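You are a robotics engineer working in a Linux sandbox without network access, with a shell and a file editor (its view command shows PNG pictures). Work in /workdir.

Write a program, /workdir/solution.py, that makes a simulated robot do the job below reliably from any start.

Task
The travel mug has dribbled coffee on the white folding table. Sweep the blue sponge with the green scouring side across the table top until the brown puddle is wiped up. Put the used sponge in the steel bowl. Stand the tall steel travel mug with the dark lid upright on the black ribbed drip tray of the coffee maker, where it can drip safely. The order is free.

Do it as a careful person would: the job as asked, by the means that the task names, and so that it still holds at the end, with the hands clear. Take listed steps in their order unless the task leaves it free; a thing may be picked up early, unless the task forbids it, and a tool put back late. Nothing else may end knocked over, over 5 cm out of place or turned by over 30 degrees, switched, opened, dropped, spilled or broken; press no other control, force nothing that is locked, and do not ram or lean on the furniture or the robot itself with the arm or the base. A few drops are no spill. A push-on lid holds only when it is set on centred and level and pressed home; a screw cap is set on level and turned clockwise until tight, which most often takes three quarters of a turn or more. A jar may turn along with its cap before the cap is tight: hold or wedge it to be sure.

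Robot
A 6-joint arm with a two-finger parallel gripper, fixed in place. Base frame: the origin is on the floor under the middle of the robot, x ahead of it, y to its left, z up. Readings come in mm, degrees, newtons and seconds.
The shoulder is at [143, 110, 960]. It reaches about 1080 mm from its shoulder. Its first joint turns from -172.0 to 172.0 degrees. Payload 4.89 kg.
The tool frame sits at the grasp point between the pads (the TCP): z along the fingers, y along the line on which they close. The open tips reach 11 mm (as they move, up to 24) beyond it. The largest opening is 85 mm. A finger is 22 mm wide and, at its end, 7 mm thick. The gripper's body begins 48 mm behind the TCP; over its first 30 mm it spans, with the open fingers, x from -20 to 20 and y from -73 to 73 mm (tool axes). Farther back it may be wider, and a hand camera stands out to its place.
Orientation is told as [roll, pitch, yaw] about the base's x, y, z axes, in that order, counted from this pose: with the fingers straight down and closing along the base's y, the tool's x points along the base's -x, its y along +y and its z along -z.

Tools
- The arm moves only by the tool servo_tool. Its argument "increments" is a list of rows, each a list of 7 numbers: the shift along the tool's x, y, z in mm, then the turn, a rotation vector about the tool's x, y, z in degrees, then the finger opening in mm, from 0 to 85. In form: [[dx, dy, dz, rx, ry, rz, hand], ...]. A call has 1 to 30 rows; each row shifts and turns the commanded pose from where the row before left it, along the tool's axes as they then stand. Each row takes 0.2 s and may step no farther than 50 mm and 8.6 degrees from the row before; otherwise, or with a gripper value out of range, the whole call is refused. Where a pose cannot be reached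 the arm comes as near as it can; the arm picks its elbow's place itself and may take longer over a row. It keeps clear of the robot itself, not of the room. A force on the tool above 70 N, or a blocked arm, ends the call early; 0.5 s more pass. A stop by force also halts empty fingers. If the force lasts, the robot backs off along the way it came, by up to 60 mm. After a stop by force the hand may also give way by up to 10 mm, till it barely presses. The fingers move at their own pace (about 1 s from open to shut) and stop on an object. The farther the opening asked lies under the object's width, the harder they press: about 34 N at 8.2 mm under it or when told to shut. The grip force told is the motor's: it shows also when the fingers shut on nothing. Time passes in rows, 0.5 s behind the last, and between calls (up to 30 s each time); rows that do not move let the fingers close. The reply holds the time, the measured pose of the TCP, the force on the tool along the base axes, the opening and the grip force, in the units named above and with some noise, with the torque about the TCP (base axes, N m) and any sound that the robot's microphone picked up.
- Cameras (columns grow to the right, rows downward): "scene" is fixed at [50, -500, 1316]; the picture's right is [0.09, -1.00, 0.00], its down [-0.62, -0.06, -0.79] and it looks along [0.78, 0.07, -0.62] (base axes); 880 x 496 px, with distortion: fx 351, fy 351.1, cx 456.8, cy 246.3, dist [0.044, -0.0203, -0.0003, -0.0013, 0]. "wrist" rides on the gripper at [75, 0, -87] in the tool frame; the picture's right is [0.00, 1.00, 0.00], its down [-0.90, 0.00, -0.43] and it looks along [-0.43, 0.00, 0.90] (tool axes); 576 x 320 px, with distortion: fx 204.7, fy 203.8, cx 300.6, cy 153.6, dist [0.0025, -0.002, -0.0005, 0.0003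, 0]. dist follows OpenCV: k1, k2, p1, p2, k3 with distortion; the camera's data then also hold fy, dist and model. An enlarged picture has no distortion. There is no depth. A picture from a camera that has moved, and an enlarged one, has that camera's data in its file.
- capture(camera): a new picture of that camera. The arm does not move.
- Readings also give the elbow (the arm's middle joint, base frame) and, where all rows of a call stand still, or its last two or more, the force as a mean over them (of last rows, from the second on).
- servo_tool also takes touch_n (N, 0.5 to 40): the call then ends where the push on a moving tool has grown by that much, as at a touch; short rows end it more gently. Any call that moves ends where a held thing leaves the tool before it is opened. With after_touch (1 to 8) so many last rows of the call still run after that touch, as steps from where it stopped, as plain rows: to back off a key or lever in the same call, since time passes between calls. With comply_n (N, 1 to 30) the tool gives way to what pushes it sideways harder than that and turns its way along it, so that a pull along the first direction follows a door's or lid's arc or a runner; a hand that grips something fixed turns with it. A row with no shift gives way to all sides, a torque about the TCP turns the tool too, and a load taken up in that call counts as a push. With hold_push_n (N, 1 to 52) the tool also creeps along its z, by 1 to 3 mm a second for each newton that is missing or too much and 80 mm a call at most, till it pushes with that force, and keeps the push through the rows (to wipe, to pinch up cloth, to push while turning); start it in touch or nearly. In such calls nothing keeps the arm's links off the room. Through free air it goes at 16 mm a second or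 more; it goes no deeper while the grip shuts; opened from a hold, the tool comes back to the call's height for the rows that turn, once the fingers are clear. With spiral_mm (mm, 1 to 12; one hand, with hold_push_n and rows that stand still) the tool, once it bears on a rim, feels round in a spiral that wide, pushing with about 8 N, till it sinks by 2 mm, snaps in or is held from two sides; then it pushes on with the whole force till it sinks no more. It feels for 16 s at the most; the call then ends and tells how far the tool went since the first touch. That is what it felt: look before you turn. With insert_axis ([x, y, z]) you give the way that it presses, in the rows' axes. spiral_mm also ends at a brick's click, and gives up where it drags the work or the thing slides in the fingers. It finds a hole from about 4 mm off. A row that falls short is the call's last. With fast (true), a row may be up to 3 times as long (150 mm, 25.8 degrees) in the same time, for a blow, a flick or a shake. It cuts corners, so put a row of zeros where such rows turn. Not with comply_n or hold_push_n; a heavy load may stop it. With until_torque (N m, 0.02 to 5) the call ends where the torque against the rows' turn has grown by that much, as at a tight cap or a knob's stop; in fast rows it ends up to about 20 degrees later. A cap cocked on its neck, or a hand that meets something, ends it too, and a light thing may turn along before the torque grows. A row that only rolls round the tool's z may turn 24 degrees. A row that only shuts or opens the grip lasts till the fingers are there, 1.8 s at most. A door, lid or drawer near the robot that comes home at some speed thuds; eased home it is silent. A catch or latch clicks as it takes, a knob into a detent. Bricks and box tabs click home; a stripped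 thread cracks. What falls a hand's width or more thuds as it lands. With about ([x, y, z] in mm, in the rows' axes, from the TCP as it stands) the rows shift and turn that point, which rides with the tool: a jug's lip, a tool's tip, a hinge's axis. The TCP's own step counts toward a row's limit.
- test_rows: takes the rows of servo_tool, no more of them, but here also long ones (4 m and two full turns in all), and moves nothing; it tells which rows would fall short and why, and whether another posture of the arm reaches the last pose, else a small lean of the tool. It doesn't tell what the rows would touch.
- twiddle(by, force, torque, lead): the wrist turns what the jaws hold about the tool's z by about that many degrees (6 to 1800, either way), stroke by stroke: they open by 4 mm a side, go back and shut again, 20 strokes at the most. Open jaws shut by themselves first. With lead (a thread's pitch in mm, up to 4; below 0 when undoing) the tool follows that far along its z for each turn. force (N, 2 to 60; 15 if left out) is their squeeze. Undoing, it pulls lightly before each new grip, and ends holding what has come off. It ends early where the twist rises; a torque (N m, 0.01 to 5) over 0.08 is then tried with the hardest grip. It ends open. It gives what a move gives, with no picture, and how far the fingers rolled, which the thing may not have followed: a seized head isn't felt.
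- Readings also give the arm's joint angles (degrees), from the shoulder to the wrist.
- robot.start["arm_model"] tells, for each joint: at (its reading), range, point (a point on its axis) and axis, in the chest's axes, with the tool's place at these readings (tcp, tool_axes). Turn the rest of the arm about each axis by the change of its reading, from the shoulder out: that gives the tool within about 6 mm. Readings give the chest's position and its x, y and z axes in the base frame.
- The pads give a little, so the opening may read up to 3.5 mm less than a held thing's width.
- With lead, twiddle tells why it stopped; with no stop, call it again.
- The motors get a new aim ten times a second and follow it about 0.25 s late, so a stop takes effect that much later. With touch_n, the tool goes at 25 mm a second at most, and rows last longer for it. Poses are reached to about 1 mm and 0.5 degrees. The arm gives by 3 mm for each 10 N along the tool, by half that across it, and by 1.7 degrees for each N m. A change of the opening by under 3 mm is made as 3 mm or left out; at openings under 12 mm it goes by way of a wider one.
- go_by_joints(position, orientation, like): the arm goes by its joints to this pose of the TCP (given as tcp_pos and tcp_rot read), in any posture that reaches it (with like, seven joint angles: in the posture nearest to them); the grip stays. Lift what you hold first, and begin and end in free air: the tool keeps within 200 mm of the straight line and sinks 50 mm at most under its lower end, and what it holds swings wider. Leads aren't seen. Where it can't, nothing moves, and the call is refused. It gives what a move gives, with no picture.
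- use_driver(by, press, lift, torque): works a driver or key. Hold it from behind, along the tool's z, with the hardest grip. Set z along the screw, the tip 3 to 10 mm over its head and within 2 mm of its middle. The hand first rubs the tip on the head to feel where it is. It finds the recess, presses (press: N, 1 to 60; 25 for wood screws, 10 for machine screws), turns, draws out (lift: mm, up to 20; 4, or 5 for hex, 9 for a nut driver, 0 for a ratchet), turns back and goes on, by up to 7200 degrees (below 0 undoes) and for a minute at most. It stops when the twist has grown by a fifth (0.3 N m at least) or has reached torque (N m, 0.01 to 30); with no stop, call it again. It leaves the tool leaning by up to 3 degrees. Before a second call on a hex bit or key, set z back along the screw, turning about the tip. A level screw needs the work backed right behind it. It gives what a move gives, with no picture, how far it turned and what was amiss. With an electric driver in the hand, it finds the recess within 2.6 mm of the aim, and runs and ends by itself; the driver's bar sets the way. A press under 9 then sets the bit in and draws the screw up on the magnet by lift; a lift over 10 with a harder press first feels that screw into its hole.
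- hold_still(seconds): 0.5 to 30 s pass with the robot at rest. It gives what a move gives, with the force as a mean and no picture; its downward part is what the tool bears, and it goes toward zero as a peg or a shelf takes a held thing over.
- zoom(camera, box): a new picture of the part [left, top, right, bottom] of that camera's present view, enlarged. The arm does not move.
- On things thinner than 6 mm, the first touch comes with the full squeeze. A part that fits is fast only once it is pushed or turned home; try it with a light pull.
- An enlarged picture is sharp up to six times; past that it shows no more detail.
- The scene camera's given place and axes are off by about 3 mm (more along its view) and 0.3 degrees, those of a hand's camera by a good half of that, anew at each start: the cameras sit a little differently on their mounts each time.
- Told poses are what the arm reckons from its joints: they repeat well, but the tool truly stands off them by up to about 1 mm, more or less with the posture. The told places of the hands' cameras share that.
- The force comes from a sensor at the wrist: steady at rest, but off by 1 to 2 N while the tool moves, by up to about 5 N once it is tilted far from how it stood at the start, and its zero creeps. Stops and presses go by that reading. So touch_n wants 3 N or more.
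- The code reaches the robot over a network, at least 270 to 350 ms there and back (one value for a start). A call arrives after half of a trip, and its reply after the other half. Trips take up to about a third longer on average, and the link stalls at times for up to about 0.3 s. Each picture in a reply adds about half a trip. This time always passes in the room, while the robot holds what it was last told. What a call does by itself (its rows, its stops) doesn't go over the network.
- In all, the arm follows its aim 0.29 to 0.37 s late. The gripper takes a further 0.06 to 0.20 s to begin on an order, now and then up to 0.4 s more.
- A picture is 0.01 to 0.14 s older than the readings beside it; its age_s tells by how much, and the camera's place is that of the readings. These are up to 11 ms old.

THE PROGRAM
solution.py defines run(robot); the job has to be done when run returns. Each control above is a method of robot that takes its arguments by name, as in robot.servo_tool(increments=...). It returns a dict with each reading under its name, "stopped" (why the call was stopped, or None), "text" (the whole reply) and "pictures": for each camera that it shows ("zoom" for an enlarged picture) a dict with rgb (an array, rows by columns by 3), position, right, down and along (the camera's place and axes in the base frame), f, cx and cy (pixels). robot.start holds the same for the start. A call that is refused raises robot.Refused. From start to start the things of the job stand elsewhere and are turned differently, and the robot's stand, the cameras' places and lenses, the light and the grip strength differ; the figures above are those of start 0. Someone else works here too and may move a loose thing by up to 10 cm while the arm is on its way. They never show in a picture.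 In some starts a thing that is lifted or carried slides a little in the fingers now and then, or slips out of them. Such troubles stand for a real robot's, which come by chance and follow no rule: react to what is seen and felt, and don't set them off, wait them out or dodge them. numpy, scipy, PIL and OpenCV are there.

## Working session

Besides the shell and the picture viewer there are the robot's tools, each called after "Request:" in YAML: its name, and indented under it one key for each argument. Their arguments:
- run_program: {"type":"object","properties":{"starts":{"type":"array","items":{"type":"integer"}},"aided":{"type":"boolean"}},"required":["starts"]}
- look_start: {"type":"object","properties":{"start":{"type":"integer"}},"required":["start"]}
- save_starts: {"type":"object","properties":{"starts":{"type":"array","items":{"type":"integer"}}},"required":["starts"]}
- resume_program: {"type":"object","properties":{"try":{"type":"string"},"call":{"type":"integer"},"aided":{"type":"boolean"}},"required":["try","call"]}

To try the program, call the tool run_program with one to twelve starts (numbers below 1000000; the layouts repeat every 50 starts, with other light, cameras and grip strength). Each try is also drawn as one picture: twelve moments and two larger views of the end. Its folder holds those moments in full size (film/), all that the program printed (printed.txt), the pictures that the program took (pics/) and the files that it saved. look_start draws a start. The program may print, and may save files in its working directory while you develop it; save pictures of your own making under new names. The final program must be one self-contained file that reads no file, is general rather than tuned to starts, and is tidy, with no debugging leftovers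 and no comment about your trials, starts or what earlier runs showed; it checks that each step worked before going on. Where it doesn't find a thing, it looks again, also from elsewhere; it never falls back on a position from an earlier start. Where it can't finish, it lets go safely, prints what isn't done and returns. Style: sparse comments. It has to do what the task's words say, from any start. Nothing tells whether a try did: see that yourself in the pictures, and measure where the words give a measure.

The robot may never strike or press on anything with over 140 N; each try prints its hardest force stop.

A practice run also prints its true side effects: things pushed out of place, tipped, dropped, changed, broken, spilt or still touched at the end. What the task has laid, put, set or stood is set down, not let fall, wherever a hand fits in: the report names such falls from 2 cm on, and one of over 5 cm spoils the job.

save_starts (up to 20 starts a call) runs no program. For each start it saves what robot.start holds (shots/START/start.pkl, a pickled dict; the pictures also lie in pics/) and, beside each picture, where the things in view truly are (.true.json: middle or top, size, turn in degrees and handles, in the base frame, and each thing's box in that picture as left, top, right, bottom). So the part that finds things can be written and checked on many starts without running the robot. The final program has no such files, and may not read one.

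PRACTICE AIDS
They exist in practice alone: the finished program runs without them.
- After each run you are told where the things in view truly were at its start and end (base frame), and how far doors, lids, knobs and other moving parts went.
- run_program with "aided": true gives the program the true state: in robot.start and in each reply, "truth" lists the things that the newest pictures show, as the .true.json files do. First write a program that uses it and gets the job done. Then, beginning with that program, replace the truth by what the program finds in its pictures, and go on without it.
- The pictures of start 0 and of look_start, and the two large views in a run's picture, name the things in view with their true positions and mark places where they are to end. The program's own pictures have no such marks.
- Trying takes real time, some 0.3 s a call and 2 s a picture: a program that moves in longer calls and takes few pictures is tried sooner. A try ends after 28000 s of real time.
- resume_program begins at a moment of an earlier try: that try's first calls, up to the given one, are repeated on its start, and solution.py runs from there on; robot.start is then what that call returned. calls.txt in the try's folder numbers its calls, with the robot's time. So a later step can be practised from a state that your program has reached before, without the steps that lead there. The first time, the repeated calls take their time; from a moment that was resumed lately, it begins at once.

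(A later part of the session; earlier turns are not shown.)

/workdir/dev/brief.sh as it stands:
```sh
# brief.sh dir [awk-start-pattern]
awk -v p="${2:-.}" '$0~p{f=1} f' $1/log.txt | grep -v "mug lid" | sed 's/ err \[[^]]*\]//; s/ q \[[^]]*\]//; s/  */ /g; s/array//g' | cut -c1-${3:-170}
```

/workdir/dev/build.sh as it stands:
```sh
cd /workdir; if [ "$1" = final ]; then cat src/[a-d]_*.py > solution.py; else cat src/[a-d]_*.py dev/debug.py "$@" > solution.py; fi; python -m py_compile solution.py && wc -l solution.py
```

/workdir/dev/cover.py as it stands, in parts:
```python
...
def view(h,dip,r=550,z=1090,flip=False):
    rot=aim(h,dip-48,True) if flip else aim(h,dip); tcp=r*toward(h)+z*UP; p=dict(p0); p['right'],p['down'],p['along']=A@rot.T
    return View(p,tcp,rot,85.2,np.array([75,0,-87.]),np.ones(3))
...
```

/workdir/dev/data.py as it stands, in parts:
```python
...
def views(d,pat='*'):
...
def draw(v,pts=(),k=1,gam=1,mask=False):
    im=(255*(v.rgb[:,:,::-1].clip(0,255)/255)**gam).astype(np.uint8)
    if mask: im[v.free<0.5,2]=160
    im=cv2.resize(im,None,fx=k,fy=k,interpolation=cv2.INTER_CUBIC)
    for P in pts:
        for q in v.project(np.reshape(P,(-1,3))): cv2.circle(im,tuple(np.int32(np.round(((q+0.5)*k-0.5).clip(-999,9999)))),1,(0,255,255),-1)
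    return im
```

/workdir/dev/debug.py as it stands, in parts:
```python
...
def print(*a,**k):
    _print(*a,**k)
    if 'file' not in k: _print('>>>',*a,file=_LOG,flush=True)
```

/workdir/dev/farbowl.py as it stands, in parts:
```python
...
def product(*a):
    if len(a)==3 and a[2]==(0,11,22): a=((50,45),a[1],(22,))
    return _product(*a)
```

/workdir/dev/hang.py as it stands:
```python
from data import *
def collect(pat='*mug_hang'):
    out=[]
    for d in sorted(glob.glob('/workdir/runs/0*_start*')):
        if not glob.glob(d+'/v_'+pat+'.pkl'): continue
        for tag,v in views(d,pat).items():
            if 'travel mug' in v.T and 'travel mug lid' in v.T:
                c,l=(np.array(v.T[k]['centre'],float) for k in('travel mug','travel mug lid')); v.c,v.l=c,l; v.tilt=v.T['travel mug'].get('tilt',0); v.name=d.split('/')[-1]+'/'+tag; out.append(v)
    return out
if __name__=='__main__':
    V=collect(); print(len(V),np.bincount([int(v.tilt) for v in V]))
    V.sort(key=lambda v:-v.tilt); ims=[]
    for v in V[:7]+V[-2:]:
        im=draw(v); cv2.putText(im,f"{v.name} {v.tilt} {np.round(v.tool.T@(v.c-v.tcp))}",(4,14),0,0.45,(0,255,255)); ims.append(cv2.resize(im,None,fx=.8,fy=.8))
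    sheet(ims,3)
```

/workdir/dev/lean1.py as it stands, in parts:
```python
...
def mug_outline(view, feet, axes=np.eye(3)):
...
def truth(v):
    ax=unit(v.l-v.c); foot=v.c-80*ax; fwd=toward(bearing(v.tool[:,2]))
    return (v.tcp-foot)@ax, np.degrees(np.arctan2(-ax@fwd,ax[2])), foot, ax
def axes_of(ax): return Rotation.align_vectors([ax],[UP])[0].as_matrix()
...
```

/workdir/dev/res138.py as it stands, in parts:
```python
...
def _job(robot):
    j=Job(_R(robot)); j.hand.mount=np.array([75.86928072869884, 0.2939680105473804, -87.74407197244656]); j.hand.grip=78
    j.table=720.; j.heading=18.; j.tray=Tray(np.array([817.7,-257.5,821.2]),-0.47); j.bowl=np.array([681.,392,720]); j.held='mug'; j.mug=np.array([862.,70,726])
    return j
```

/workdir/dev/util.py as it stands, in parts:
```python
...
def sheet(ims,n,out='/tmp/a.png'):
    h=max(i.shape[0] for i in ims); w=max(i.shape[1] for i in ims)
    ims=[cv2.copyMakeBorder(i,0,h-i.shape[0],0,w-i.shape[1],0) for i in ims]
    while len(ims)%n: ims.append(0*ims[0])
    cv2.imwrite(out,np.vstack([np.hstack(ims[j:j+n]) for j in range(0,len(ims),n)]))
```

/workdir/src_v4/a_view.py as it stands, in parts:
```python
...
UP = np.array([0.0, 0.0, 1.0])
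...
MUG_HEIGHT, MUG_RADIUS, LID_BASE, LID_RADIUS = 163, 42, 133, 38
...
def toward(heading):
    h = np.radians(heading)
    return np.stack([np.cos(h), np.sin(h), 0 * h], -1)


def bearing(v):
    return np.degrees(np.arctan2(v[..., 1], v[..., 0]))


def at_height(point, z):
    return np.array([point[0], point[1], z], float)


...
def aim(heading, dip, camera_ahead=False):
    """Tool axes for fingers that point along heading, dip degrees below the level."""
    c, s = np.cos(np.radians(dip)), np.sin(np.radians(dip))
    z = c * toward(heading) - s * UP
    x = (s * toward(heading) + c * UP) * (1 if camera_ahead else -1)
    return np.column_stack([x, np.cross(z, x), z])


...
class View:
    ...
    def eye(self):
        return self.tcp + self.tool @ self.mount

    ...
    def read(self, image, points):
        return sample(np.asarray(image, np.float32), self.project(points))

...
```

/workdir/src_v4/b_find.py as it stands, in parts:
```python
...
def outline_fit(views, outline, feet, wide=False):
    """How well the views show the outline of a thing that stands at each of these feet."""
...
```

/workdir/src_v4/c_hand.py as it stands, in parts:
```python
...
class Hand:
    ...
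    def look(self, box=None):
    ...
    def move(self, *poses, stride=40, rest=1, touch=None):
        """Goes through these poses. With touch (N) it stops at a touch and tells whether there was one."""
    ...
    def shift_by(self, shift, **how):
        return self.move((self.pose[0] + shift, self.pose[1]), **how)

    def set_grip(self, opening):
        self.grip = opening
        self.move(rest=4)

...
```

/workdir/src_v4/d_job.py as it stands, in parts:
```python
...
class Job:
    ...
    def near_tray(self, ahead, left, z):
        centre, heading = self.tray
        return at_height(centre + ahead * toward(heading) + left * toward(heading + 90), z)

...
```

```bash
cd /workdir/dev; cat util.py | head -30; cat > lean3.py <<'E'
from lean1 import *
V=[v for v in collect() if v.name.startswith(('032','031_start138'))]; ims=[]
for v in V:
    h,t,foot,ax=truth(v); P=mug_outline(v,foot[None,None],axes_of(ax))[0]
    im=draw(v,[P],gam=0.6); cv2.putText(im,f"{v.name} hang {h:.0f} tilt {t:.1f} gap {v.gap}",(4,300),0,0.45,(0,255,255)); ims.append(im); print(v.name,h,t,v.gap)
sheet(ims,2)
E
python lean3.py; sh brief.sh ../runs/031_start138 "look 18" | head -90
```

```text
from base import *
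import json,glob,pickle
def load(path):
    p=json.load(open(path.replace('.png','.json'))); p['rgb']=cv2.imread(path)[:,:,::-1].copy(); return p
def plane(cam,o,a,b,ar,br,res,grid=20,gam=1.0):
    aa,bb=np.meshgrid(np.arange(ar[0],ar[1],res),np.arange(br[1],br[0],-res))
    m=cam.px(o+aa[...,None]*a+bb[...,None]*b).astype(np.float32)
    im=cv2.remap(cam.rgb[:,:,::-1],m[...,0],m[...,1],cv2.INTER_CUBIC)
    im=(255*(im/255.)**gam).astype(np.uint8); ov=im.copy()
    for x in range(int(np.ceil(ar[0]/grid))*grid,ar[1],grid):
        c=int((x-ar[0])/res); cv2.line(ov,(c,0),(c,9999),(255,255,0),1); cv2.putText(im,str(x),(c-10,12),0,0.35,(0,255,255)); cv2.putText(ov,str(x),(c-10,12),0,0.35,(0,255,255))
    for y in range(int(np.ceil(br[0]/grid))*grid,br[1],grid):
        r=int((br[1]-y)/res); cv2.line(ov,(0,r),(9999,r),(255,255,0),1); cv2.putText(im,str(y),(0,r),0,0.35,(0,255,255)); cv2.putText(ov,str(y),(0,r),0,0.35,(0,255,255))
    return cv2.addWeighted(im,0.7,ov,0.3,0)
def sheet(ims,n,out='/tmp/a.png'):
    h=max(i.shape[0] for i in ims); w=max(i.shape[1] for i in ims)
    ims=[cv2.copyMakeBorder(i,0,h-i.shape[0],0,w-i.shape[1],0) for i in ims]
    while len(ims)%n: ims.append(0*ims[0])
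    cv2.imwrite(out,np.vstack([np.hstack(ims[j:j+n]) for j in range(0,len(ims),n)]))
031_start138/22_mug_hang 77.5 0.0 82.2
031_start138/27_mug_hang 56.04056998482479 7.650091661404281 81.5
031_start138/28_mug_hang 59.64379353536367 5.042079950385164 81.5
031_start138/29_mug_hang 61.87008490651711 9.32802765347281 81.5
032_start138/00_mug_hang 65.10350055332093 24.30442328135943 81.5
032_start138/01_mug_hang 65.03341129022054 23.53206833014146 81.5
032_start138/02_mug_hang 65.35893601562387 -0.8424134495472357 81.5
032_start138/03_mug_hang 65.70000000000005 0.0 81.5
 look 18 sight_trayZ [-1.66, 4.03, 0.9] 85.2
 find_tray [([ 818.6, -257.9, 820.7]), -0.21] [0.75, 0.75, 0.67] 0.7 s
 roomiest mug_approach 126.7 z [ 97. -21. -9.] x -12
 move take_mug/travel 1 [709.3 70. 954.7] F [-2.3 2. 1.1] gap 85.2 0.2 t 168.4 
 look 19 mug_stays [-2.31, 2.04, 1.16] 85.2
 find_standing mug_outline [859.9 70.5 728.2] [0.52, 0.12, 0.16, 0.11] 0.5 s
 roomiest mug_approach 128.7 z [ 97. -21. -9.] x -12
 move take_mug/travel 1 [779. 70.5 846.7] F [-1.9 3.3 0.3] gap 85.2 0.0 t 173.2 
 look 20 mug_stays [-1.79, 3.25, 0.4] 85.2
 find_standing mug_outline [859.2 70.2 727.2] [0.54, 0.23, 0.22, 0.18] 0.5 s
 roomiest mug_approach 128.3 z [ 97. -21. -9.] x -12
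 move stand_mug/take_mug 2 [860.5 70.6 846.3] F [-3. 3.5 1. ] gap 85.2 0.0 t 180.4 
 look 21 mug_stays [-2.89, 3.58, 1.06] 85.2
 find_standing mug_outline [860. 70.1 726.5] [0.48, 0.15, 0.16, 0.16] 0.8 s
 move take_mug/narrowest_way 1 [859.2 69.8 828.2] F [-2.2 3.1 0.5] gap 85.2 0.0 t 185.1 
 move narrowest_way/set_grip 0 [859.1 69.9 828.3] err F [-2.2 3.3 0.5] gap 76.0 24.6 t 187.2 
 move narrowest_way/set_grip 0 [859.1 69.9 828.3] err F [-1.9 3.2 0.7] gap 85.2 0.0 t 189.2 
 move take_mug/narrowest_way 1 [859.5 69.7 828.1] F [-2.8 2.1 -0.3] gap 85.2 0.1 t 190.7 
 move narrowest_way/set_grip 0 [859.3 69.7 828.1] err F [-3.1 2.7 0.4] gap 79.0 25.9 t 192.9 
 move narrowest_way/set_grip 0 [859.3 69.7 828.1] err F [-2.8 2.7 0.4] gap 85.2 0.0 t 195.0 
 move take_mug/narrowest_way 1 [859.6 69.4 828.3] F [-2. 4. 0.7] gap 85.2 0.1 t 197.0 
 move narrowest_way/set_grip 0 [859.5 69.8 828.5] err F [-1.8 3.3 0.8] gap 78.7 31.0 t 199.1 
 move narrowest_way/set_grip 0 [859.5 69.8 828.5] err F [-1.8 2.9 0.8] gap 85.2 0.0 t 201.1 
 move stand_mug/take_mug 2 [859.4 69.7 778.6] F [-2.3 3.5 0.7] gap 85.2 0.0 t 205.2 
 move take_mug/set_grip 0 [859.4 69.7 778.7] err F [-2.3 3.5 0.9] gap 81.5 17.8 t 207.4 
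 ## travel mug [862. 70. 806.] rel [ 2.7 -0.2 2.6] 0
 move take_mug/shift_by 1 [859.2 69.8 803.5] F [-2.8 2.4 1. ] gap 82.2 18.5 t 210.3 
 look 22 mug_hang [-2.84, 2.32, 0.9] 82.2
 find_mug_level 729.0 [] 0.0 s
>>> Trouble: the mug has slid in the fingers
 move persist/recover 0 [859.2 69.8 803.5] err F [-2.7 2.3 1. ] gap 82.2 18.8 t 213.6 
 move put_down/shift_by 1 [859.3 69.8 803.5] F [-2.4 2.5 1.2] gap 81.5 18.6 t 214.9 TOUCH 
 move let_go/set_grip 0 [859.3 69.8 803.5] err F [-2.8 2.3 1. ] gap 85.2 0.0 t 216.6 
 move let_go/shift_by 1 [847.5 70. 838.1] F [-2.4 4.8 0.6] gap 85.2 0.0 t 219.0 
 move put_down/let_go 1 [748.1 69.3 847.1] F [-1.9 3.5 0.5] gap 85.2 0.2 t 221.9 
 move sight_tray/travel 1 [ 659. -187.6 950.4] F [-1.2 3.3 0.9] gap 85.2 0.0 t 225.0 
 look 23 sight_trayZ [-1.22, 3.23, 0.91] 85.2
 find_tray [([ 817.7, -257.5, 821.2]), -0.47] [0.75, 0.75, 0.66] 0.5 s
 roomiest mug_approach 127.8 z [ 97. -22. -9.] x -12
 move take_mug/travel 1 [709.9 71.3 949.8] F [-1.6 2.7 1.6] gap 85.2 0.0 t 230.4 
 look 24 mug_stays [-1.64, 2.74, 1.45] 85.2
 find_standing mug_outline [862.9 70.4 727.2] [0.51, 0.1, 0.12, 0.11] 0.3 s
 roomiest mug_approach 128.4 z [ 97. -22. -9.] x -12
 move take_mug/travel 1 [783.4 71.3 845.6] F [-2.4 3.5 0.4] gap 85.2 0.1 t 234.9 
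 look 25 mug_stays [-2.37, 3.37, 0.61] 85.2
 find_standing mug_outline [861.5 69.9 727. ] [0.54, 0.23, 0.16, 0.16] 0.3 s
 roomiest mug_approach 127.9 z [ 97. -22. -9.] x -12
 move stand_mug/take_mug 2 [861.7 69.7 845.6] F [-3.2 3.9 0.5] gap 85.2 0.0 t 241.7 
 look 26 mug_stays [-3.05, 3.96, 0.49] 85.2
 find_standing mug_outline [862.3 69.9 726.6] [0.47, 0.16, 0.14, 0.15] 0.6 s
 move take_mug/narrowest_way 1 [862.8 69.9 828.7] F [-2.6 3.6 1.7] gap 85.2 0.1 t 246.2 
 move narrowest_way/set_grip 0 [862.6 69.9 828.7] err F [-2.8 3.4 1.8] gap 76.0 24.8 t 248.3 
 move narrowest_way/set_grip 0 [862.6 69.9 828.7] err F [-2.6 3.5 1.6] gap 85.2 0.1 t 250.2 
 move take_mug/narrowest_way 1 [862.1 69.6 828.8] F [-3. 3.5 -0.5] gap 85.2 0.0 t 251.8 
 move narrowest_way/set_grip 0 [862. 69.5 828.8] err F [-3.3 3.2 0. ] gap 78.7 31.4 t 254.0 
 move narrowest_way/set_grip 0 [862. 69.5 828.8] err F [-3.2 3.4 0. ] gap 85.2 0.1 t 256.1 
 move take_mug/narrowest_way 1 [862. 69.9 829.2] F [-1.9 3.7 0.1] gap 85.2 0.0 t 258.1 
 move narrowest_way/set_grip 0 [861.9 70.1 829.1] err F [-2.1 4.3 2.9] gap 78.7 31.6 t 260.2 
 move narrowest_way/set_grip 0 [861.9 70.1 829.1] err F [-2.1 3.3 -0.2] gap 85.2 0.0 t 262.2 
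 move stand_mug/take_mug 2 [862.3 69.9 779.1] F [-2.5 3.2 1.4] gap 85.2 0.1 t 266.3 
 move take_mug/set_grip 0 [862.2 69.8 779.2] err F [-2.8 2.9 1.2] gap 81.5 18.1 t 268.5 
 ## travel mug [861. 70. 827.] rel [23.7 -0.2 -3.4] 7
 move take_mug/shift_by 1 [862.3 69.8 803.1] F [-2.3 3.6 -2.4] gap 81.5 18.4 t 270.6 
 look 27 mug_hang [-2.32, 3.56, -2.36] 81.5
 find_mug_level 739.5 [] 0.0 s
 ## travel mug [729. -67. 824.] rel [20.3 0.1 -2.1] 5
 move stand_mug/travel 1 [729.3 -66.9 803.6] F [-1.9 3.4 -1.7] gap 81.5 19.2 t 276.1 
 look 28 mug_hang [-1.99, 3.48, -1.74] 81.5
 find_mug_level 739.6 [] 0.0 s
 ## travel mug [727. -67. 917.] rel [17.7 0.4 -3.3] 9
 move persist/stand_mug 1 [728.8 -66.7 899.1] F [-2.1 3.3 -2.6] gap 81.5 20.1 t 280.2 
 look 29 mug_hang [-2.18, 3.17, -2.43] 81.5
 find_mug_level 824.9 [] 0.0 s
 ## travel mug [727. -67. 928.] rel [17.8 0.2 -3.6] 9
 move persist/stand_mug 1 [729. -66.8 910. ] F [-3. 3.2 -2.5] gap 81.5 19.5 t 283.5 
 ## travel mug [ 787. -202. 928.] rel [18.1 -0.2 -3.3] 9
 ## travel mug [ 806. -253. 924.] rel [14.4 0.1 -4.5] 24
 move persist/stand_mug 1 [ 809.2 -252.9 909.3] F [-3.1 3.3 -0.5] gap 81.5 20.0 t 294.0 TOUCH 
 ## travel mug [726. -68. 924.] rel [14.1 0.1 -4.5] 24
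 move persist/stand_mug 1 [729.3 -67.9 909.6] F [-2.8 3. -2.4] gap 81.5 19.5 t 299.4 
>>> Trouble: the mug met something on the way in
 move persist/recover 0 [729.3 -68. 909.5] err F [-2.6 2.8 -2.4] gap 81.5 19.3 t 300.7 
 move put_down/travel 1 [729.3 -68. 909.5] F [-2.8 3. -2.5] gap 81.5 19.0 t 302.4 
 ## travel mug [727. -68. 834.] rel [14.2 0.2 -4.7] 24
 ## travel mug [728. -68. 809.] rel [14.3 0.3 -4.6] 24
 move put_down/shift_by 1 [731.3 -67.7 794.4] F [-1.6 3.3 0.6] gap 81.5 19.8 t 312.3 TOUCH 
 ## travel mug [757. -71. 804.] rel [11.8 3.2 24.8] 6
 move let_go/set_grip 0 [731.3 -67.6 794.4] err F [-2. 3.3 1.2] gap 85.2 0.0 t 314.0 
 ## travel mug [762. -73. 803.] rel [-22.4 5.2 44.8] 5
 move let_go/shift_by 1 [719.3 -67.7 829.2] F [-3.2 3.3 0.5] gap 85.2 0.1 t 316.4 
```

View /tmp/a.png

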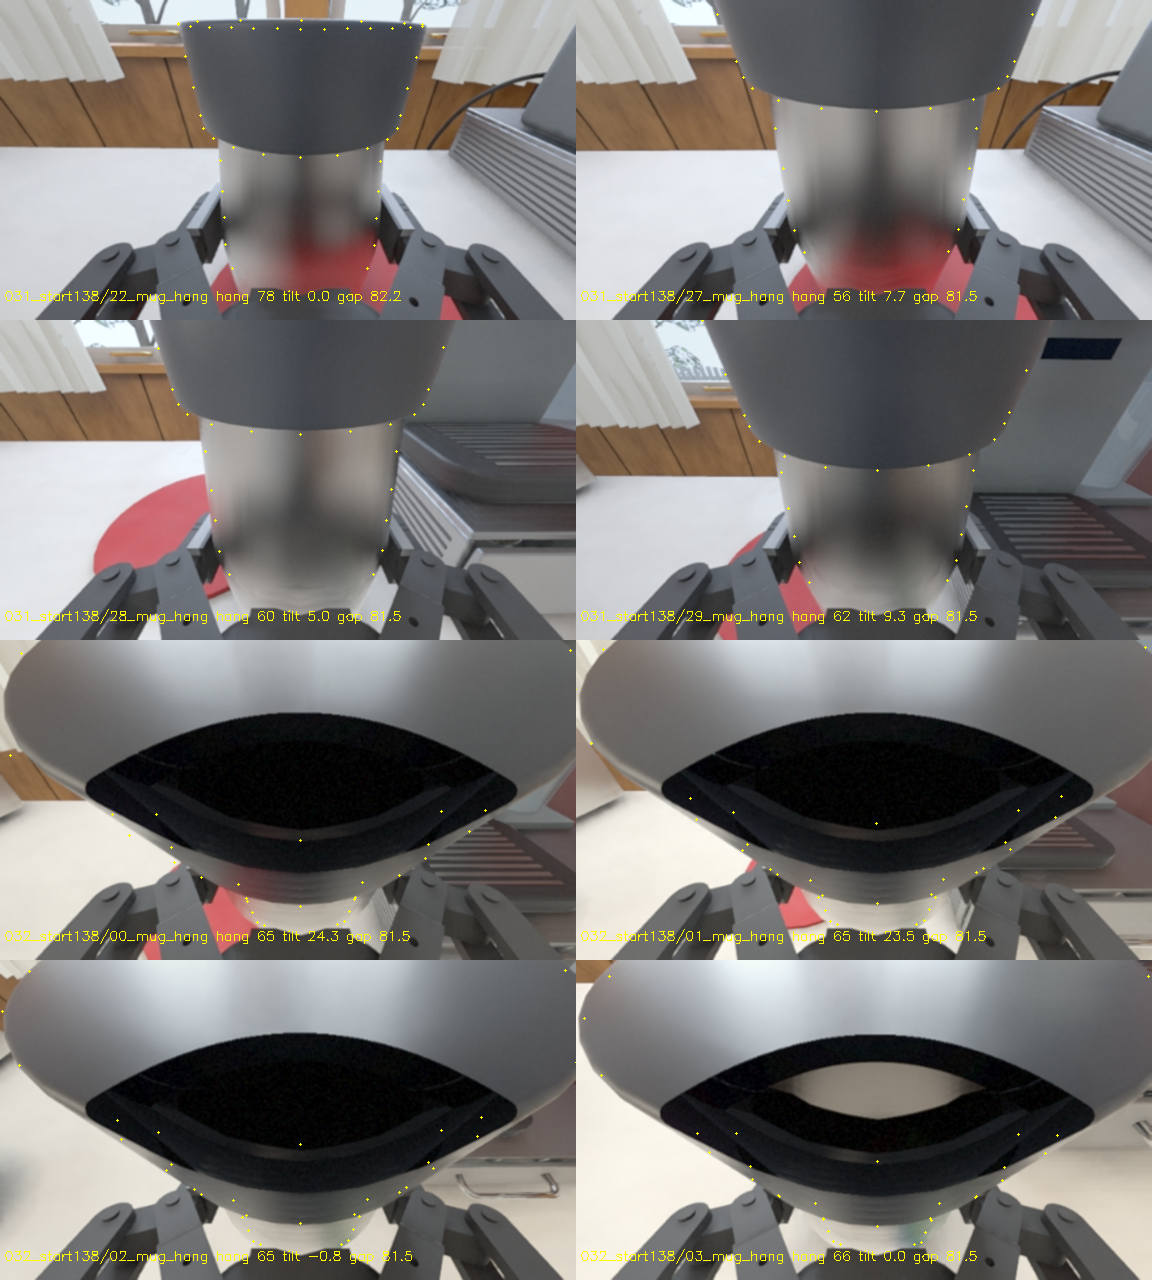

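```bash
cd /workdir/dev; cat > lean4.py <<'E'
from lean1 import *
def find_mug_foot(view, foot, leeway, axes=np.eye(3)):
    feet = foot + np.arange(-leeway, leeway, 0.5)[:, None, None] * axes[:, 2]
    arc = LID_RADIUS * toward(bearing((view.eye - foot) @ axes) + np.arange(-40, 41, 4)) + LID_BASE * UP
    edge = feet + arc @ axes.T
    reach = np.linalg.norm(view.eye - edge.mean((0, 1))) / 50 * axes[:, 2]
    steel, lid = (np.log(view.read(view.grey, edge + d).clip(0) + 10) for d in (-reach, reach))
    contrast = np.median((steel - lid) * (view.read(view.free, edge + reach) > 0.99), 1)
    return feet[contrast.argmax(), 0] if contrast.max() > 0.15 else None
def find_held(view,wide=True,shifts=(0,),doubt=0):
    out=[]
    for lean in np.arange(-20,21,1.):
        axes = Rotation.from_rotvec(-lean * toward(bearing(view.tool[:, 2]) + 90), degrees=True).as_matrix()
        foot = find_mug_foot(view, view.tcp - 68 * axes[:, 2], 30, axes)
        if foot is not None:
            fit = outline_fit([view], partial(mug_outline, axes=axes), foot+np.multiply.outer(shifts,view.tool[:,1]), wide).max()
            out.append((fit-doubt*abs(lean), np.linalg.norm(view.tcp-foot), lean))
    return max(out) if out else (0,0,0)
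if __name__=='__main__':
    A=collect()
    V=[v for v in A if v.tilt<20 and v.gap>79 and 45<truth(v)[0]<85 and not v.name.startswith('032')]
    for kw in (dict(wide=True),dict(wide=False),dict(wide=True,shifts=(-1,0,1)),dict(wide=False,shifts=(-1,-.5,0,.5,1)),dict(wide=True,shifts=(-1,0,1),doubt=0.002)):
        R=[]; t=time.time()
        for v in V: R.append((*truth(v)[:2],*find_held(v,**kw)))
        R=np.array(R); e=R[:,3:5]-R[:,:2]; print(kw,len(V),round((time.time()-t)/len(V),2)); print(np.percentile(e,[0,2,10,50,90,98,100],axis=0).T,'fit',np.percentile(R[:,2],[0,2,10,50])*100)
        for i in np.argsort(-np.abs(e[:,1]))[:4]: print('   ',V[i].name,R[i,:2],R[i,3:],R[i,2]*100)
        print('  24deg',[np.array(find_held(v,**kw))*(100,1,1) for v in A if v.name.startswith('032')])
E
python lean4.py
```

```text
{'wide': True} 218 0.07
[[-78.9  -1.8  -0.8   0.2   1.6   3.7   6.9]
 [ -9.8  -7.2  -2.2  -0.4   1.    1.6  18.4]] fit [ 0.   8.5 11.9 15.1]
    027_start83/19_mug_hang [75.5  0.6] [38.5 19. ] 4.743895542395664
    020_start55/16_mug_hang [56.8  1.8] [63. -8.] 7.533021433711971
    020_start55/15_mug_hang [56.1  1.7] [63. -8.] 6.32416809142103
    027_start33/20_mug_hang [78.3  1.2] [82. -8.] 10.50968656855106
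  24deg [array([11.2, 94.5, -7. ]), array([11.4, 97. , -9. ]), array([  5.9,  69. , -14. ]), array([  7.6,  97.5, -18. ])]
{'wide': False} 218 0.06
[[-78.9  -8.8  -2.8   0.3   3.7   5.9   7.3]
 [-10.6 -10.   -5.3  -1.    3.1   8.3  18.4]] fit [ 0.   7.6  9.7 13.7]
    027_start83/19_mug_hang [75.5  0.6] [38.5 19. ] 5.5321157772072125
    017_start66/25_mug_hang [55.1  0. ] [44. 11.] 11.110446360192325
    023_start54/12_mug_hang [51.9  0. ] [43. 11.] 14.851680216446328
    018_start72/175_mug_hang [53.9  0.6] [ 60.5 -10. ] 10.796442119734854
  24deg [array([12.4, 90. , -3. ]), array([13.1, 89. , -2. ]), array([  7.2,  66.5, -13. ]), array([  8.8,  97.5, -18. ])]
{'wide': True, 'shifts': (-1, 0, 1)} 218 0.06
[[-78.9  -1.9  -0.8   0.3   1.6   2.8   4.9]
 [ -8.2  -5.9  -3.   -0.8   1.    1.9  18.4]] fit [ 0.   9.7 12.3 15.6]
    027_start83/19_mug_hang [75.5  0.6] [38.5 19. ] 5.84750565736634
    027_start33/20_mug_hang [78.3  1.2] [81. -7.] 11.754540019371678
    019_start122/21_mug_hang [78.8  0.6] [82.5 -7. ] 13.423640803318083
    020_start55/16_mug_hang [56.8  1.8] [61. -5.] 9.109623890105954
  24deg [array([11.6, 94.5, -7. ]), array([11.4, 97. , -9. ]), array([  7.,  97., -19.]), array([  7.9,  97.5, -18. ])]
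{'wide': False, 'shifts': (-1, -0.5, 0, 0.5, 1)} 218 0.07
[[-78.9  -9.   -2.8   0.2   3.3   5.2   6.8]
 [-13.4  -8.9  -6.   -1.    3.1  10.   18.4]] fit [ 0.   9.  11.3 15.4]
    027_start83/19_mug_hang [75.5  0.6] [38.5 19. ] 5.5321157772072125
    020_start51/09_mug_hang [55.2 -0.6] [ 62. -14.] 8.876181478049489
    023_start54/12_mug_hang [51.9  0. ] [43. 11.] 14.851680216446328
    020_start56/08_mug_hang [55.3  0. ] [44. 11.] 16.127430315546952
  24deg [array([13.5, 94.5, -7. ]), array([13.4, 94.5, -7. ]), array([  8.3,  97. , -19. ]), array([  8.9,  97.5, -18. ])]
{'wide': True, 'shifts': (-1, 0, 1), 'doubt': 0.002} 218 0.08
[[-78.9  -1.8  -0.7   0.3   1.6   2.8   4.9]
 [ -8.2  -5.9  -2.3  -0.8   1.    1.6  18.4]] fit [ 0.   8.9 12.  15.3]
    027_start83/19_mug_hang [75.5  0.6] [38.5 19. ] 2.04750565736634
    027_start33/20_mug_hang [78.3  1.2] [81. -7.] 10.354540019371678
    019_start122/21_mug_hang [78.8  0.6] [82.5 -7. ] 12.023640803318083
    020_start55/16_mug_hang [56.8  1.8] [61. -5.] 8.109623890105954
  24deg [array([10.3, 90. , -3. ]), array([10.5, 90. , -3. ]), array([  3.2,  97. , -19. ]), array([  4.3,  97.5, -18. ])]
```

```bash
cd /workdir/dev; cat > lean5.py <<'E'
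from lean4 import *
A={v.name:v for v in collect()}; ims=[]
for n in ('027_start83/19_mug_hang','027_start33/20_mug_hang','019_start122/21_mug_hang','020_start55/16_mug_hang','020_start51/09_mug_hang','017_start66/25_mug_hang'):
    v=A[n]; h,t,foot,ax=truth(v); P=mug_outline(v,foot[None,None],axes_of(ax))[0]
    im=draw(v,[P],gam=0.7); cv2.putText(im,f"{v.name} hang {h:.0f} tilt {t:.1f} gap {v.gap}",(4,300),0,0.45,(0,255,255)); ims.append(im); print(n,v.tool.T@(v.c-v.tcp),np.round(v.tool.T@ax*100))
sheet(ims,2)
E
python lean5.py
```

```text
027_start83/19_mug_hang [5.3 1.4 8.2] [ 99.   7. -10.]
027_start33/20_mug_hang [2.6 0.4 8.6] [ 99.   2. -11.]
019_start122/21_mug_hang [ 1.9 -1.1  6.3] [ 99.   1. -10.]
020_start55/16_mug_hang [23.5  1.4  0.7] [ 99.   5. -12.]
020_start51/09_mug_hang [24.7  0.7 -2.1] [100.  -1.  -8.]
017_start66/25_mug_hang [24.9 -0.3 -1.4] [100.  -0.  -9.]
```

View /tmp/a.png

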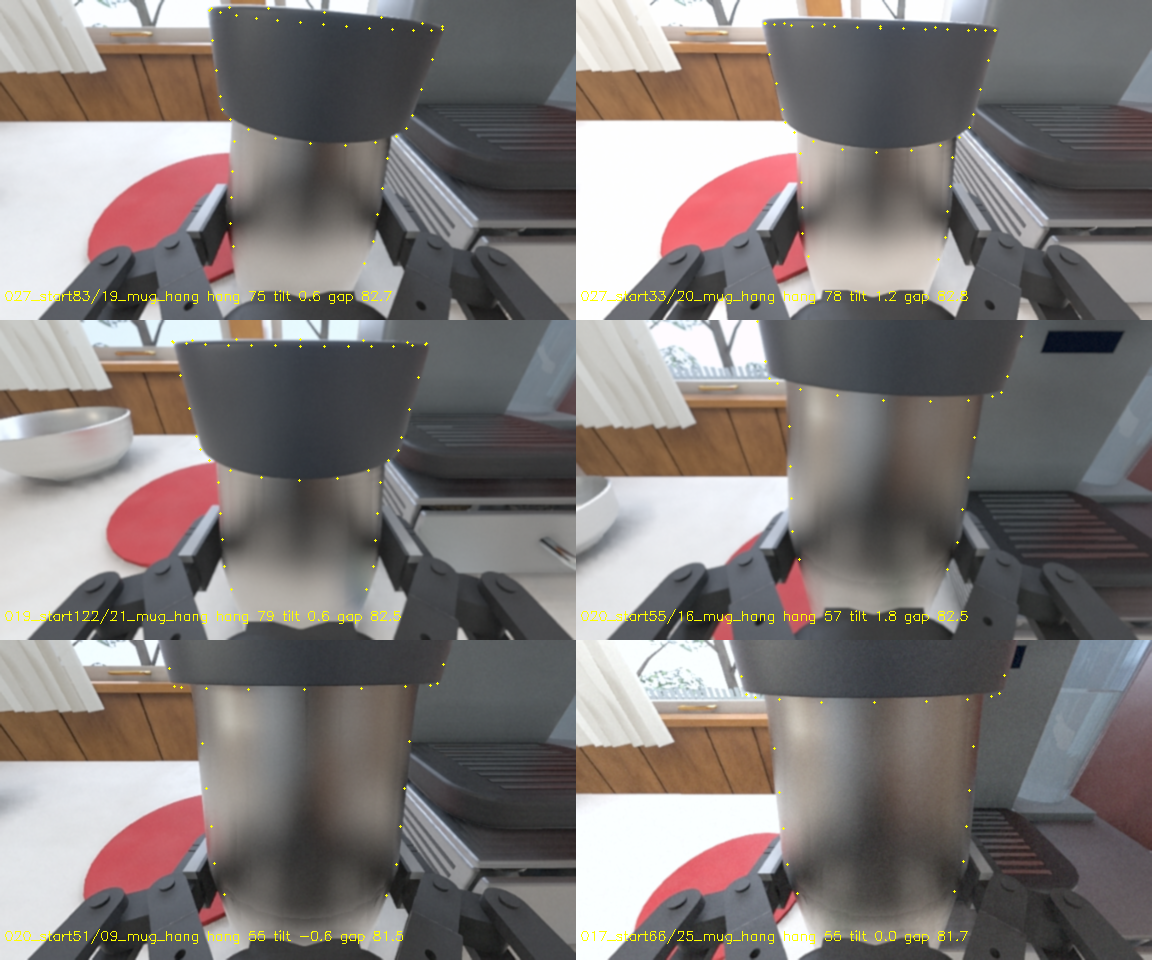

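```bash
cd /workdir/dev; cat > lean6.py <<'E'
from lean4 import *
def find_held(view,wide=True,leans=np.arange(-18,19,1.5),sides=np.arange(-4.5,5,1.5),doubt=0):
    out=[]; ahead=bearing(view.tool[:, 2])
    for lean,side in product(leans,sides):
        axes = Rotation.from_rotvec(side*toward(ahead)-lean * toward(ahead + 90), degrees=True).as_matrix()
        foot = find_mug_foot(view, view.tcp - 68 * axes[:, 2], 30, axes)
        if foot is not None:
            fit = outline_fit([view], partial(mug_outline, axes=axes), foot, wide).max()
            out.append((fit-doubt*np.hypot(lean,side), np.linalg.norm(view.tcp-foot), lean))
    return max(out) if out else (0,0,0)
if __name__=='__main__':
    A=collect()
    V=[v for v in A if v.tilt<20 and v.gap>79 and 45<truth(v)[0]<85 and not v.name.startswith('032')]
    for kw in (dict(),dict(doubt=0.002),dict(doubt=0.002,leans=np.arange(-18,19,1.),sides=np.arange(-5,5.1,1))):
        R=[]; t=time.time()
        for v in V: R.append((*truth(v)[:2],*find_held(v,**kw)))
        R=np.array(R); e=R[:,3:5]-R[:,:2]; print(list(kw),len(V),round((time.time()-t)/len(V),2)); print(np.percentile(e,[0,2,10,50,90,98,100],axis=0).T,'fit',np.percentile(R[:,2],[0,2,10,50])*100)
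        for i in np.argsort(-np.abs(e[:,1]))[:5]: print('   ',V[i].name,R[i,:2],R[i,3:],R[i,2]*100)
        for i in np.argsort(-np.abs(e[:,0]))[:3]: print('  h ',V[i].name,R[i,:2],R[i,3:],R[i,2]*100)
        for i in np.argsort(-np.abs(R[:,1]))[:6]: print('  t ',V[i].name,R[i,:2],R[i,3:],R[i,2]*100)
        print('  24deg',[np.array(find_held(v,**kw))*(100,1,1) for v in A if v.name.startswith('032')])
E
python lean6.py
```

```text
[] 218 0.29
[[-4.6 -1.9 -0.4  0.9  2.4  3.7  4.5]
 [-9.6 -6.  -3.6 -1.5  0.2  1.5  6. ]] fit [10.6 11.2 12.7 15.1]
    027_start83/19_mug_hang [75.5  0.6] [80. -9.] 10.738101085168939
    027_start33/20_mug_hang [78.3  1.2] [81.  -7.5] 12.837640290630011
    019_start122/21_mug_hang [78.8  0.6] [83.  -7.5] 13.347684777932345
    017_start54/24_mug_hang [54.4  0. ] [58.5 -6. ] 13.219239712644107
    019_start122/37_mug_hang [77.6  0. ] [73.  6.] 15.79899295032271
  h  019_start122/37_mug_hang [77.6  0. ] [73.  6.] 15.79899295032271
  h  027_start83/19_mug_hang [75.5  0.6] [80. -9.] 10.738101085168939
  h  024_start57/20_mug_hang [54.2  1.8] [58.5 -3. ] 13.063407822963413
  t  024_start22/18_mug_hang [54.7 11.3] [54.5 10.5] 18.38796502274389
  t  031_start138/29_mug_hang [61.9  9.3] [61.  9.] 17.021989421354128
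  t  031_start138/27_mug_hang [56.   7.7] [57.  6.] 17.420413651323994
  t  027_start67/19_mug_hang [54.8  5.4] [57.  3.] 15.196485530116666
  t  016_start77/17_mug_hang [60.8  5.4] [61.   4.5] 14.793022446347804
  t  031_start138/28_mug_hang [59.6  5. ] [60.5  3. ] 17.4964836809816
  24deg [array([11.9, 94.5, -7.5]), array([11.4, 97. , -9. ]), array([  6.1,  68. , -13.5]), array([  7.6,  97.5, -18. ])]
['doubt'] 218 0.33
[[-4.6 -2.1 -0.6  0.6  2.   2.7  3.9]
 [-8.7 -4.5 -3.  -1.5  0.2  1.5  6. ]] fit [ 8.9 10.5 12.1 14.7]
    027_start33/20_mug_hang [78.3  1.2] [81.  -7.5] 11.307934436552177
    027_start83/19_mug_hang [75.5  0.6] [78.5 -7.5] 8.938615134965023
    019_start122/37_mug_hang [77.6  0. ] [73.  6.] 14.598992950322708
    020_start51/17_mug_hang [54.6  0.6] [58.5 -4.5] 10.689253304664634
    017_start58/23_mug_hang [55.6  0. ] [58.  -4.5] 13.43717294356824
  h  019_start122/37_mug_hang [77.6  0. ] [73.  6.] 14.598992950322708
  h  020_start51/17_mug_hang [54.6  0.6] [58.5 -4.5] 10.689253304664634
  h  027_start83/19_mug_hang [75.5  0.6] [78.5 -7.5] 8.938615134965023
  t  024_start22/18_mug_hang [54.7 11.3] [54.5 10.5] 16.28796502274389
  t  031_start138/29_mug_hang [61.9  9.3] [61.  9.] 15.221989421354126
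  t  031_start138/27_mug_hang [56.   7.7] [57.  6.] 16.22041365132399
  t  027_start67/19_mug_hang [54.8  5.4] [57.  3.] 14.596485530116665
  t  016_start77/17_mug_hang [60.8  5.4] [61.   4.5] 13.893022446347803
  t  031_start138/28_mug_hang [59.6  5. ] [60.5  3. ] 16.8964836809816
  24deg [array([10.3, 94.5, -7.5]), array([10.3, 90. , -3. ]), array([  3.4,  68. , -13.5]), array([  4. ,  97.5, -18. ])]
['doubt', 'leans', 'sides'] 218 0.63
[[-4.6 -1.4 -0.7  0.4  1.6  2.2  3.5]
 [-9.2 -4.  -3.  -1.   0.4  1.3  6. ]] fit [ 9.5 11.6 13.1 15.8]
    027_start33/20_mug_hang [78.3  1.2] [81.5 -8. ] 11.094647446463135
    027_start83/19_mug_hang [75.5  0.6] [79. -8.] 9.453274383111859
    019_start122/37_mug_hang [77.6  0. ] [73.  6.] 15.131251984624619
    020_start55/09_mug_hang [78.9  2.3] [80.5 -2. ] 24.75449931983505
    020_start54/08_mug_hang [54.3  0. ] [57.5 -4. ] 12.975329528617078
  h  019_start122/37_mug_hang [77.6  0. ] [73.  6.] 15.131251984624619
  h  027_start83/19_mug_hang [75.5  0.6] [79. -8.] 9.453274383111859
  h  027_start33/20_mug_hang [78.3  1.2] [81.5 -8. ] 11.094647446463135
  t  024_start22/18_mug_hang [54.7 11.3] [55. 10.] 14.160671252302986
  t  031_start138/29_mug_hang [61.9  9.3] [61.  9.] 15.221989421354126
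  t  031_start138/27_mug_hang [56.   7.7] [57.  6.] 16.22041365132399
  t  027_start67/19_mug_hang [54.8  5.4] [57.  3.] 15.132251670804383
  t  016_start77/17_mug_hang [60.8  5.4] [60.5  5. ] 13.396762574031895
  t  031_start138/28_mug_hang [59.6  5. ] [59.5  4. ] 17.4697754923583
  24deg [array([10.3, 90. , -3. ]), array([10.3, 90. , -3. ]), array([  3.1,  69. , -14. ]), array([  4.9,  97.5, -18. ])]
```

```bash
cd /workdir; cat > dev/exp138b.py <<'E'
def mug_hang(j): return j.hand.look()
def run(robot):
    j=_job(robot); h=j.hand
    h.move((j.near_tray(-140,190,h.pos[2]),aim(j.tray.heading,5,True)),stride=10)
    h.move((h.pose[0],aim(j.tray.heading,29,True)))
    h.shift_by((j.table+43-h.pos[2])*UP,stride=3,touch=3)
    h.set_grip(85); h.look()
    c=np.array(_S['T']['travel mug']['centre'],float)
    for z,dips in ((66,(27,25,23,21,19,17,14,10)),(55,(10,14,17,19,21,23,25,27))):
        for d in dips:
            h.move((at_height(c,720+z),aim(j.tray.heading,d,True)),stride=5); mug_hang(j)
E
sh dev/build.sh dev/res138.py dev/exp138b.py
```

```text
1080 solution.py
```

Request:
resume_program:
  try: "031_start138"
  call: 162
  aided: true

```text
start 138: the program ran to its end; ended at 372 s after 56 calls; force stops 0; side effects: travel mug is still touched; picture: runs/033_start138/film.png
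truly, at the start (base frame, mm): sponge middle [627.0, -126.0, 736.0]; steel bowl middle [681.0, 392.0, 760.0], turned -128.0 degrees; travel mug middle [860.0, 70.0, 806.0], turned 180.0 degrees; coffee maker drip tray top [815.0, -260.0, 820.0], turned -90.0 degrees; coffee maker lid middle [812.0, -260.0, 1128.0], turned to -0.0 degrees (shut 0.0, open 80.0); coffee pod middle [770.0, -355.0, 750.0], turned -106.0 degrees; large cup key middle [915.0, -306.0, 1146.0], slid to -0.0 (shut 0.0, open 2.0); coffee pod middle [770.0, -426.0, 750.0], turned -69.0 degrees; coffee pod middle [770.0, -284.0, 750.0], turned -143.0 degrees; medium cup key middle [915.0, -259.0, 1146.0], slid to -0.0 (shut 0.0, open 2.0); pod coffee maker middle [877.0, -314.0, 971.0], turned -90.0 degrees; small cup key middle [915.0, -212.0, 1146.0], slid to -0.0 (shut 0.0, open 2.0); coffee pod middle [770.0, -213.0, 750.0], turned 180.0 degrees; coffee maker water tank middle [938.0, -403.0, 932.0], turned -90.0 degrees
truly, at the end (base frame, mm): sponge middle [685.0, 391.0, 756.0]; steel bowl middle [681.0, 392.0, 760.0], turned -128.0 degrees; travel mug middle [686.0, -66.0, 800.0], turned 179.0 degrees; coffee maker drip tray top [815.0, -260.0, 820.0], turned -90.0 degrees; travel mug lid middle [686.0, -66.0, 868.0], turned 179.0 degrees; silicone trivet middle [830.0, 40.0, 723.0], turned 180.0 degrees; coffee pod middle [770.0, -284.0, 750.0], turned -143.0 degrees; coffee pod middle [770.0, -355.0, 750.0], turned -106.0 degrees; pod drawer middle [855.0, -320.0, 735.0], slid to 0.0 (shut 0.0, open 240.0); pod drawer stand middle [895.0, -320.0, 759.0], turned -90.0 degrees; pod coffee maker middle [877.0, -314.0, 971.0], turned -90.0 degrees; coffee maker lid middle [812.0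, -260.0, 1128.0], turned to -0.0 degrees (shut 0.0, open 80.0); coffee maker water tank middle [938.0, -403.0, 932.0], turned -90.0 degrees
truly, parts that move: coffee maker lid turns from 0 (shut) to 80 (open) degrees: -0 at the start, -0 to -0 on the way, -0 at the end; large cup key slides from 0 (shut) to 2 (open) mm: -0 at the start, -0 to -0 on the way, -0 at the end; medium cup key slides from 0 (shut) to 2 (open) mm: -0 at the start, -0 to -0 on the way, -0 at the end; small cup key slides from 0 (shut) to 2 (open) mm: -0 at the start, -0 to -0 on the way, -0 at the end; pod drawer slides from 0 (shut) to 240 (open) mm: 0 at the start, 0 to 0 on the way, 0 at the end; coffee maker power key slides from 0 (shut) to 2 (open) mm: -0 at the start, -0 to -0 on the way, -0 at the end
```

```bash
cd /workdir/dev; cat > lean7.py <<'E'
from lean6 import *
def as_held(v):
    """turn the world so that the fingers dip 5 degrees, as if the mug leant instead"""
    dip=np.degrees(np.arcsin(-v.tool[2,2])); R=Rotation.from_rotvec((5-dip)*toward(bearing(v.tool[:,2])+90),degrees=True).as_matrix()
    v.tool=R@v.tool; v.axes=v.axes@R.T; v.c=v.tcp+R@(v.c-v.tcp); v.l=v.tcp+R@(v.l-v.tcp); return v
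def extra():
    out=[]
    for d in ('032_start138','033_start138'):
        for tag,v in views('/workdir/runs/'+d,'*mug_hang').items():
            v.c,v.l=(np.array(v.T[k]['centre'],float) for k in('travel mug','travel mug lid')); v.name=d+'/'+tag; out.append(as_held(v))
    return out
if __name__=='__main__':
    ims=[]
    for v in extra()[4:]:
        h,t,foot,ax=truth(v); P=mug_outline(v,foot[None,None],axes_of(ax))[0]; r=np.array(find_held(v,doubt=0.002,leans=np.arange(-12,25,1.),sides=np.arange(-5,5.1,1)))*(100,1,1)
        im=draw(v,[P]); cv2.putText(im,f"hang {h:.0f} tilt {t:.1f} -> {r}",(4,300),0,0.7,(0,255,255),2); ims.append(cv2.resize(im,None,fx=.55,fy=.55)); print(v.name,round(h),round(t,1),r,v.grey[100:160,220:380].mean())
    sheet(ims,4)
E
python lean7.py
```

```text
033_start138/01_mug_hang 66 21.8 [ 9.1 97.5  0. ] 29.753267
033_start138/02_mug_hang 66 20.3 [ 9.4 93.  -3. ] 5.7191615
033_start138/03_mug_hang 66 17.9 [10.4 85.  10. ] 15.209827
033_start138/04_mug_hang 66 15.7 [15. 82.  9.] 29.458158
033_start138/05_mug_hang 66 14.0 [15.1 66.5 13. ] 31.930075
033_start138/06_mug_hang 66 12.0 [16.  66.5 11. ] 35.211323
033_start138/07_mug_hang 66 9.0 [17.  64.5  9. ] 38.20852
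033_start138/08_mug_hang 66 5.2 [16.  66.5  4. ] 57.8536
033_start138/09_mug_hang 55 4.8 [16.7 55.   4. ] 98.4196
033_start138/10_mug_hang 55 9.0 [15.8 55.   8. ] 79.02103
033_start138/11_mug_hang 55 12.3 [12.1 54.  12. ] 51.449677
033_start138/12_mug_hang 56 13.9 [11.6 60.  11. ] 38.257996
033_start138/13_mug_hang 55 15.9 [11.2 60.  13. ] 29.887678
033_start138/14_mug_hang 55 18.0 [ 8.6 53.5 13. ] 10.216293
033_start138/15_mug_hang 55 20.1 [ 7.6 55.5 15. ] 2.3194537
033_start138/16_mug_hang 54 22.0 [ 6.3 64.  14. ] 5.652143
```

View /tmp/a.png

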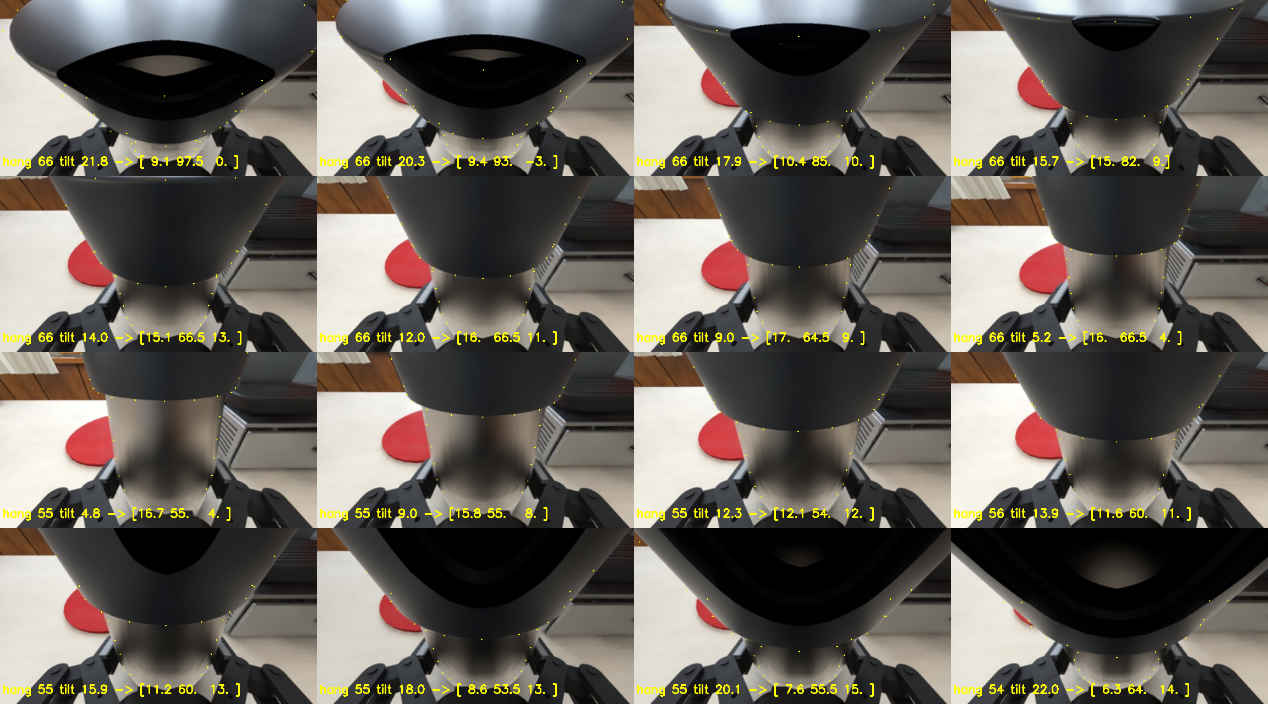

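```bash
cd /workdir/dev; cat > lean8.py <<'E'
from lean7 import *
A=[v for v in collect() if not v.name.startswith(('032','033')) and v.tilt<20]
f=lambda v: np.percentile(v.grey[:200,220:380],5)
x=np.array([f(v) for v in A]); print(np.sort(x)[:12],[A[i].name for i in np.argsort(x)[:4]])
print([(round(truth(v)[1]),round(float(f(v)),1)) for v in extra()])
E
python lean8.py
```

```text
[20.5 20.6 20.8 21.1 21.4 22.3 22.4 22.5 22.8 22.9 23.3 23.4] ['018_start68/42_mug_hang', '018_start68/48_mug_hang', '018_start68/49_mug_hang', '018_start68/43_mug_hang']
[(24, 0.0), (24, 0.0), (23, 0.0), (24, 0.2), (22, 0.1), (20, 0.1), (18, 0.9), (16, 1.2), (14, 23.6), (12, 26.9), (9, 29.8), (5, 32.5), (5, 35.0), (9, 30.6), (12, 28.3), (14, 27.5), (16, 0.4), (18, 0.1), (20, 0.0), (22, 0.0)]
```

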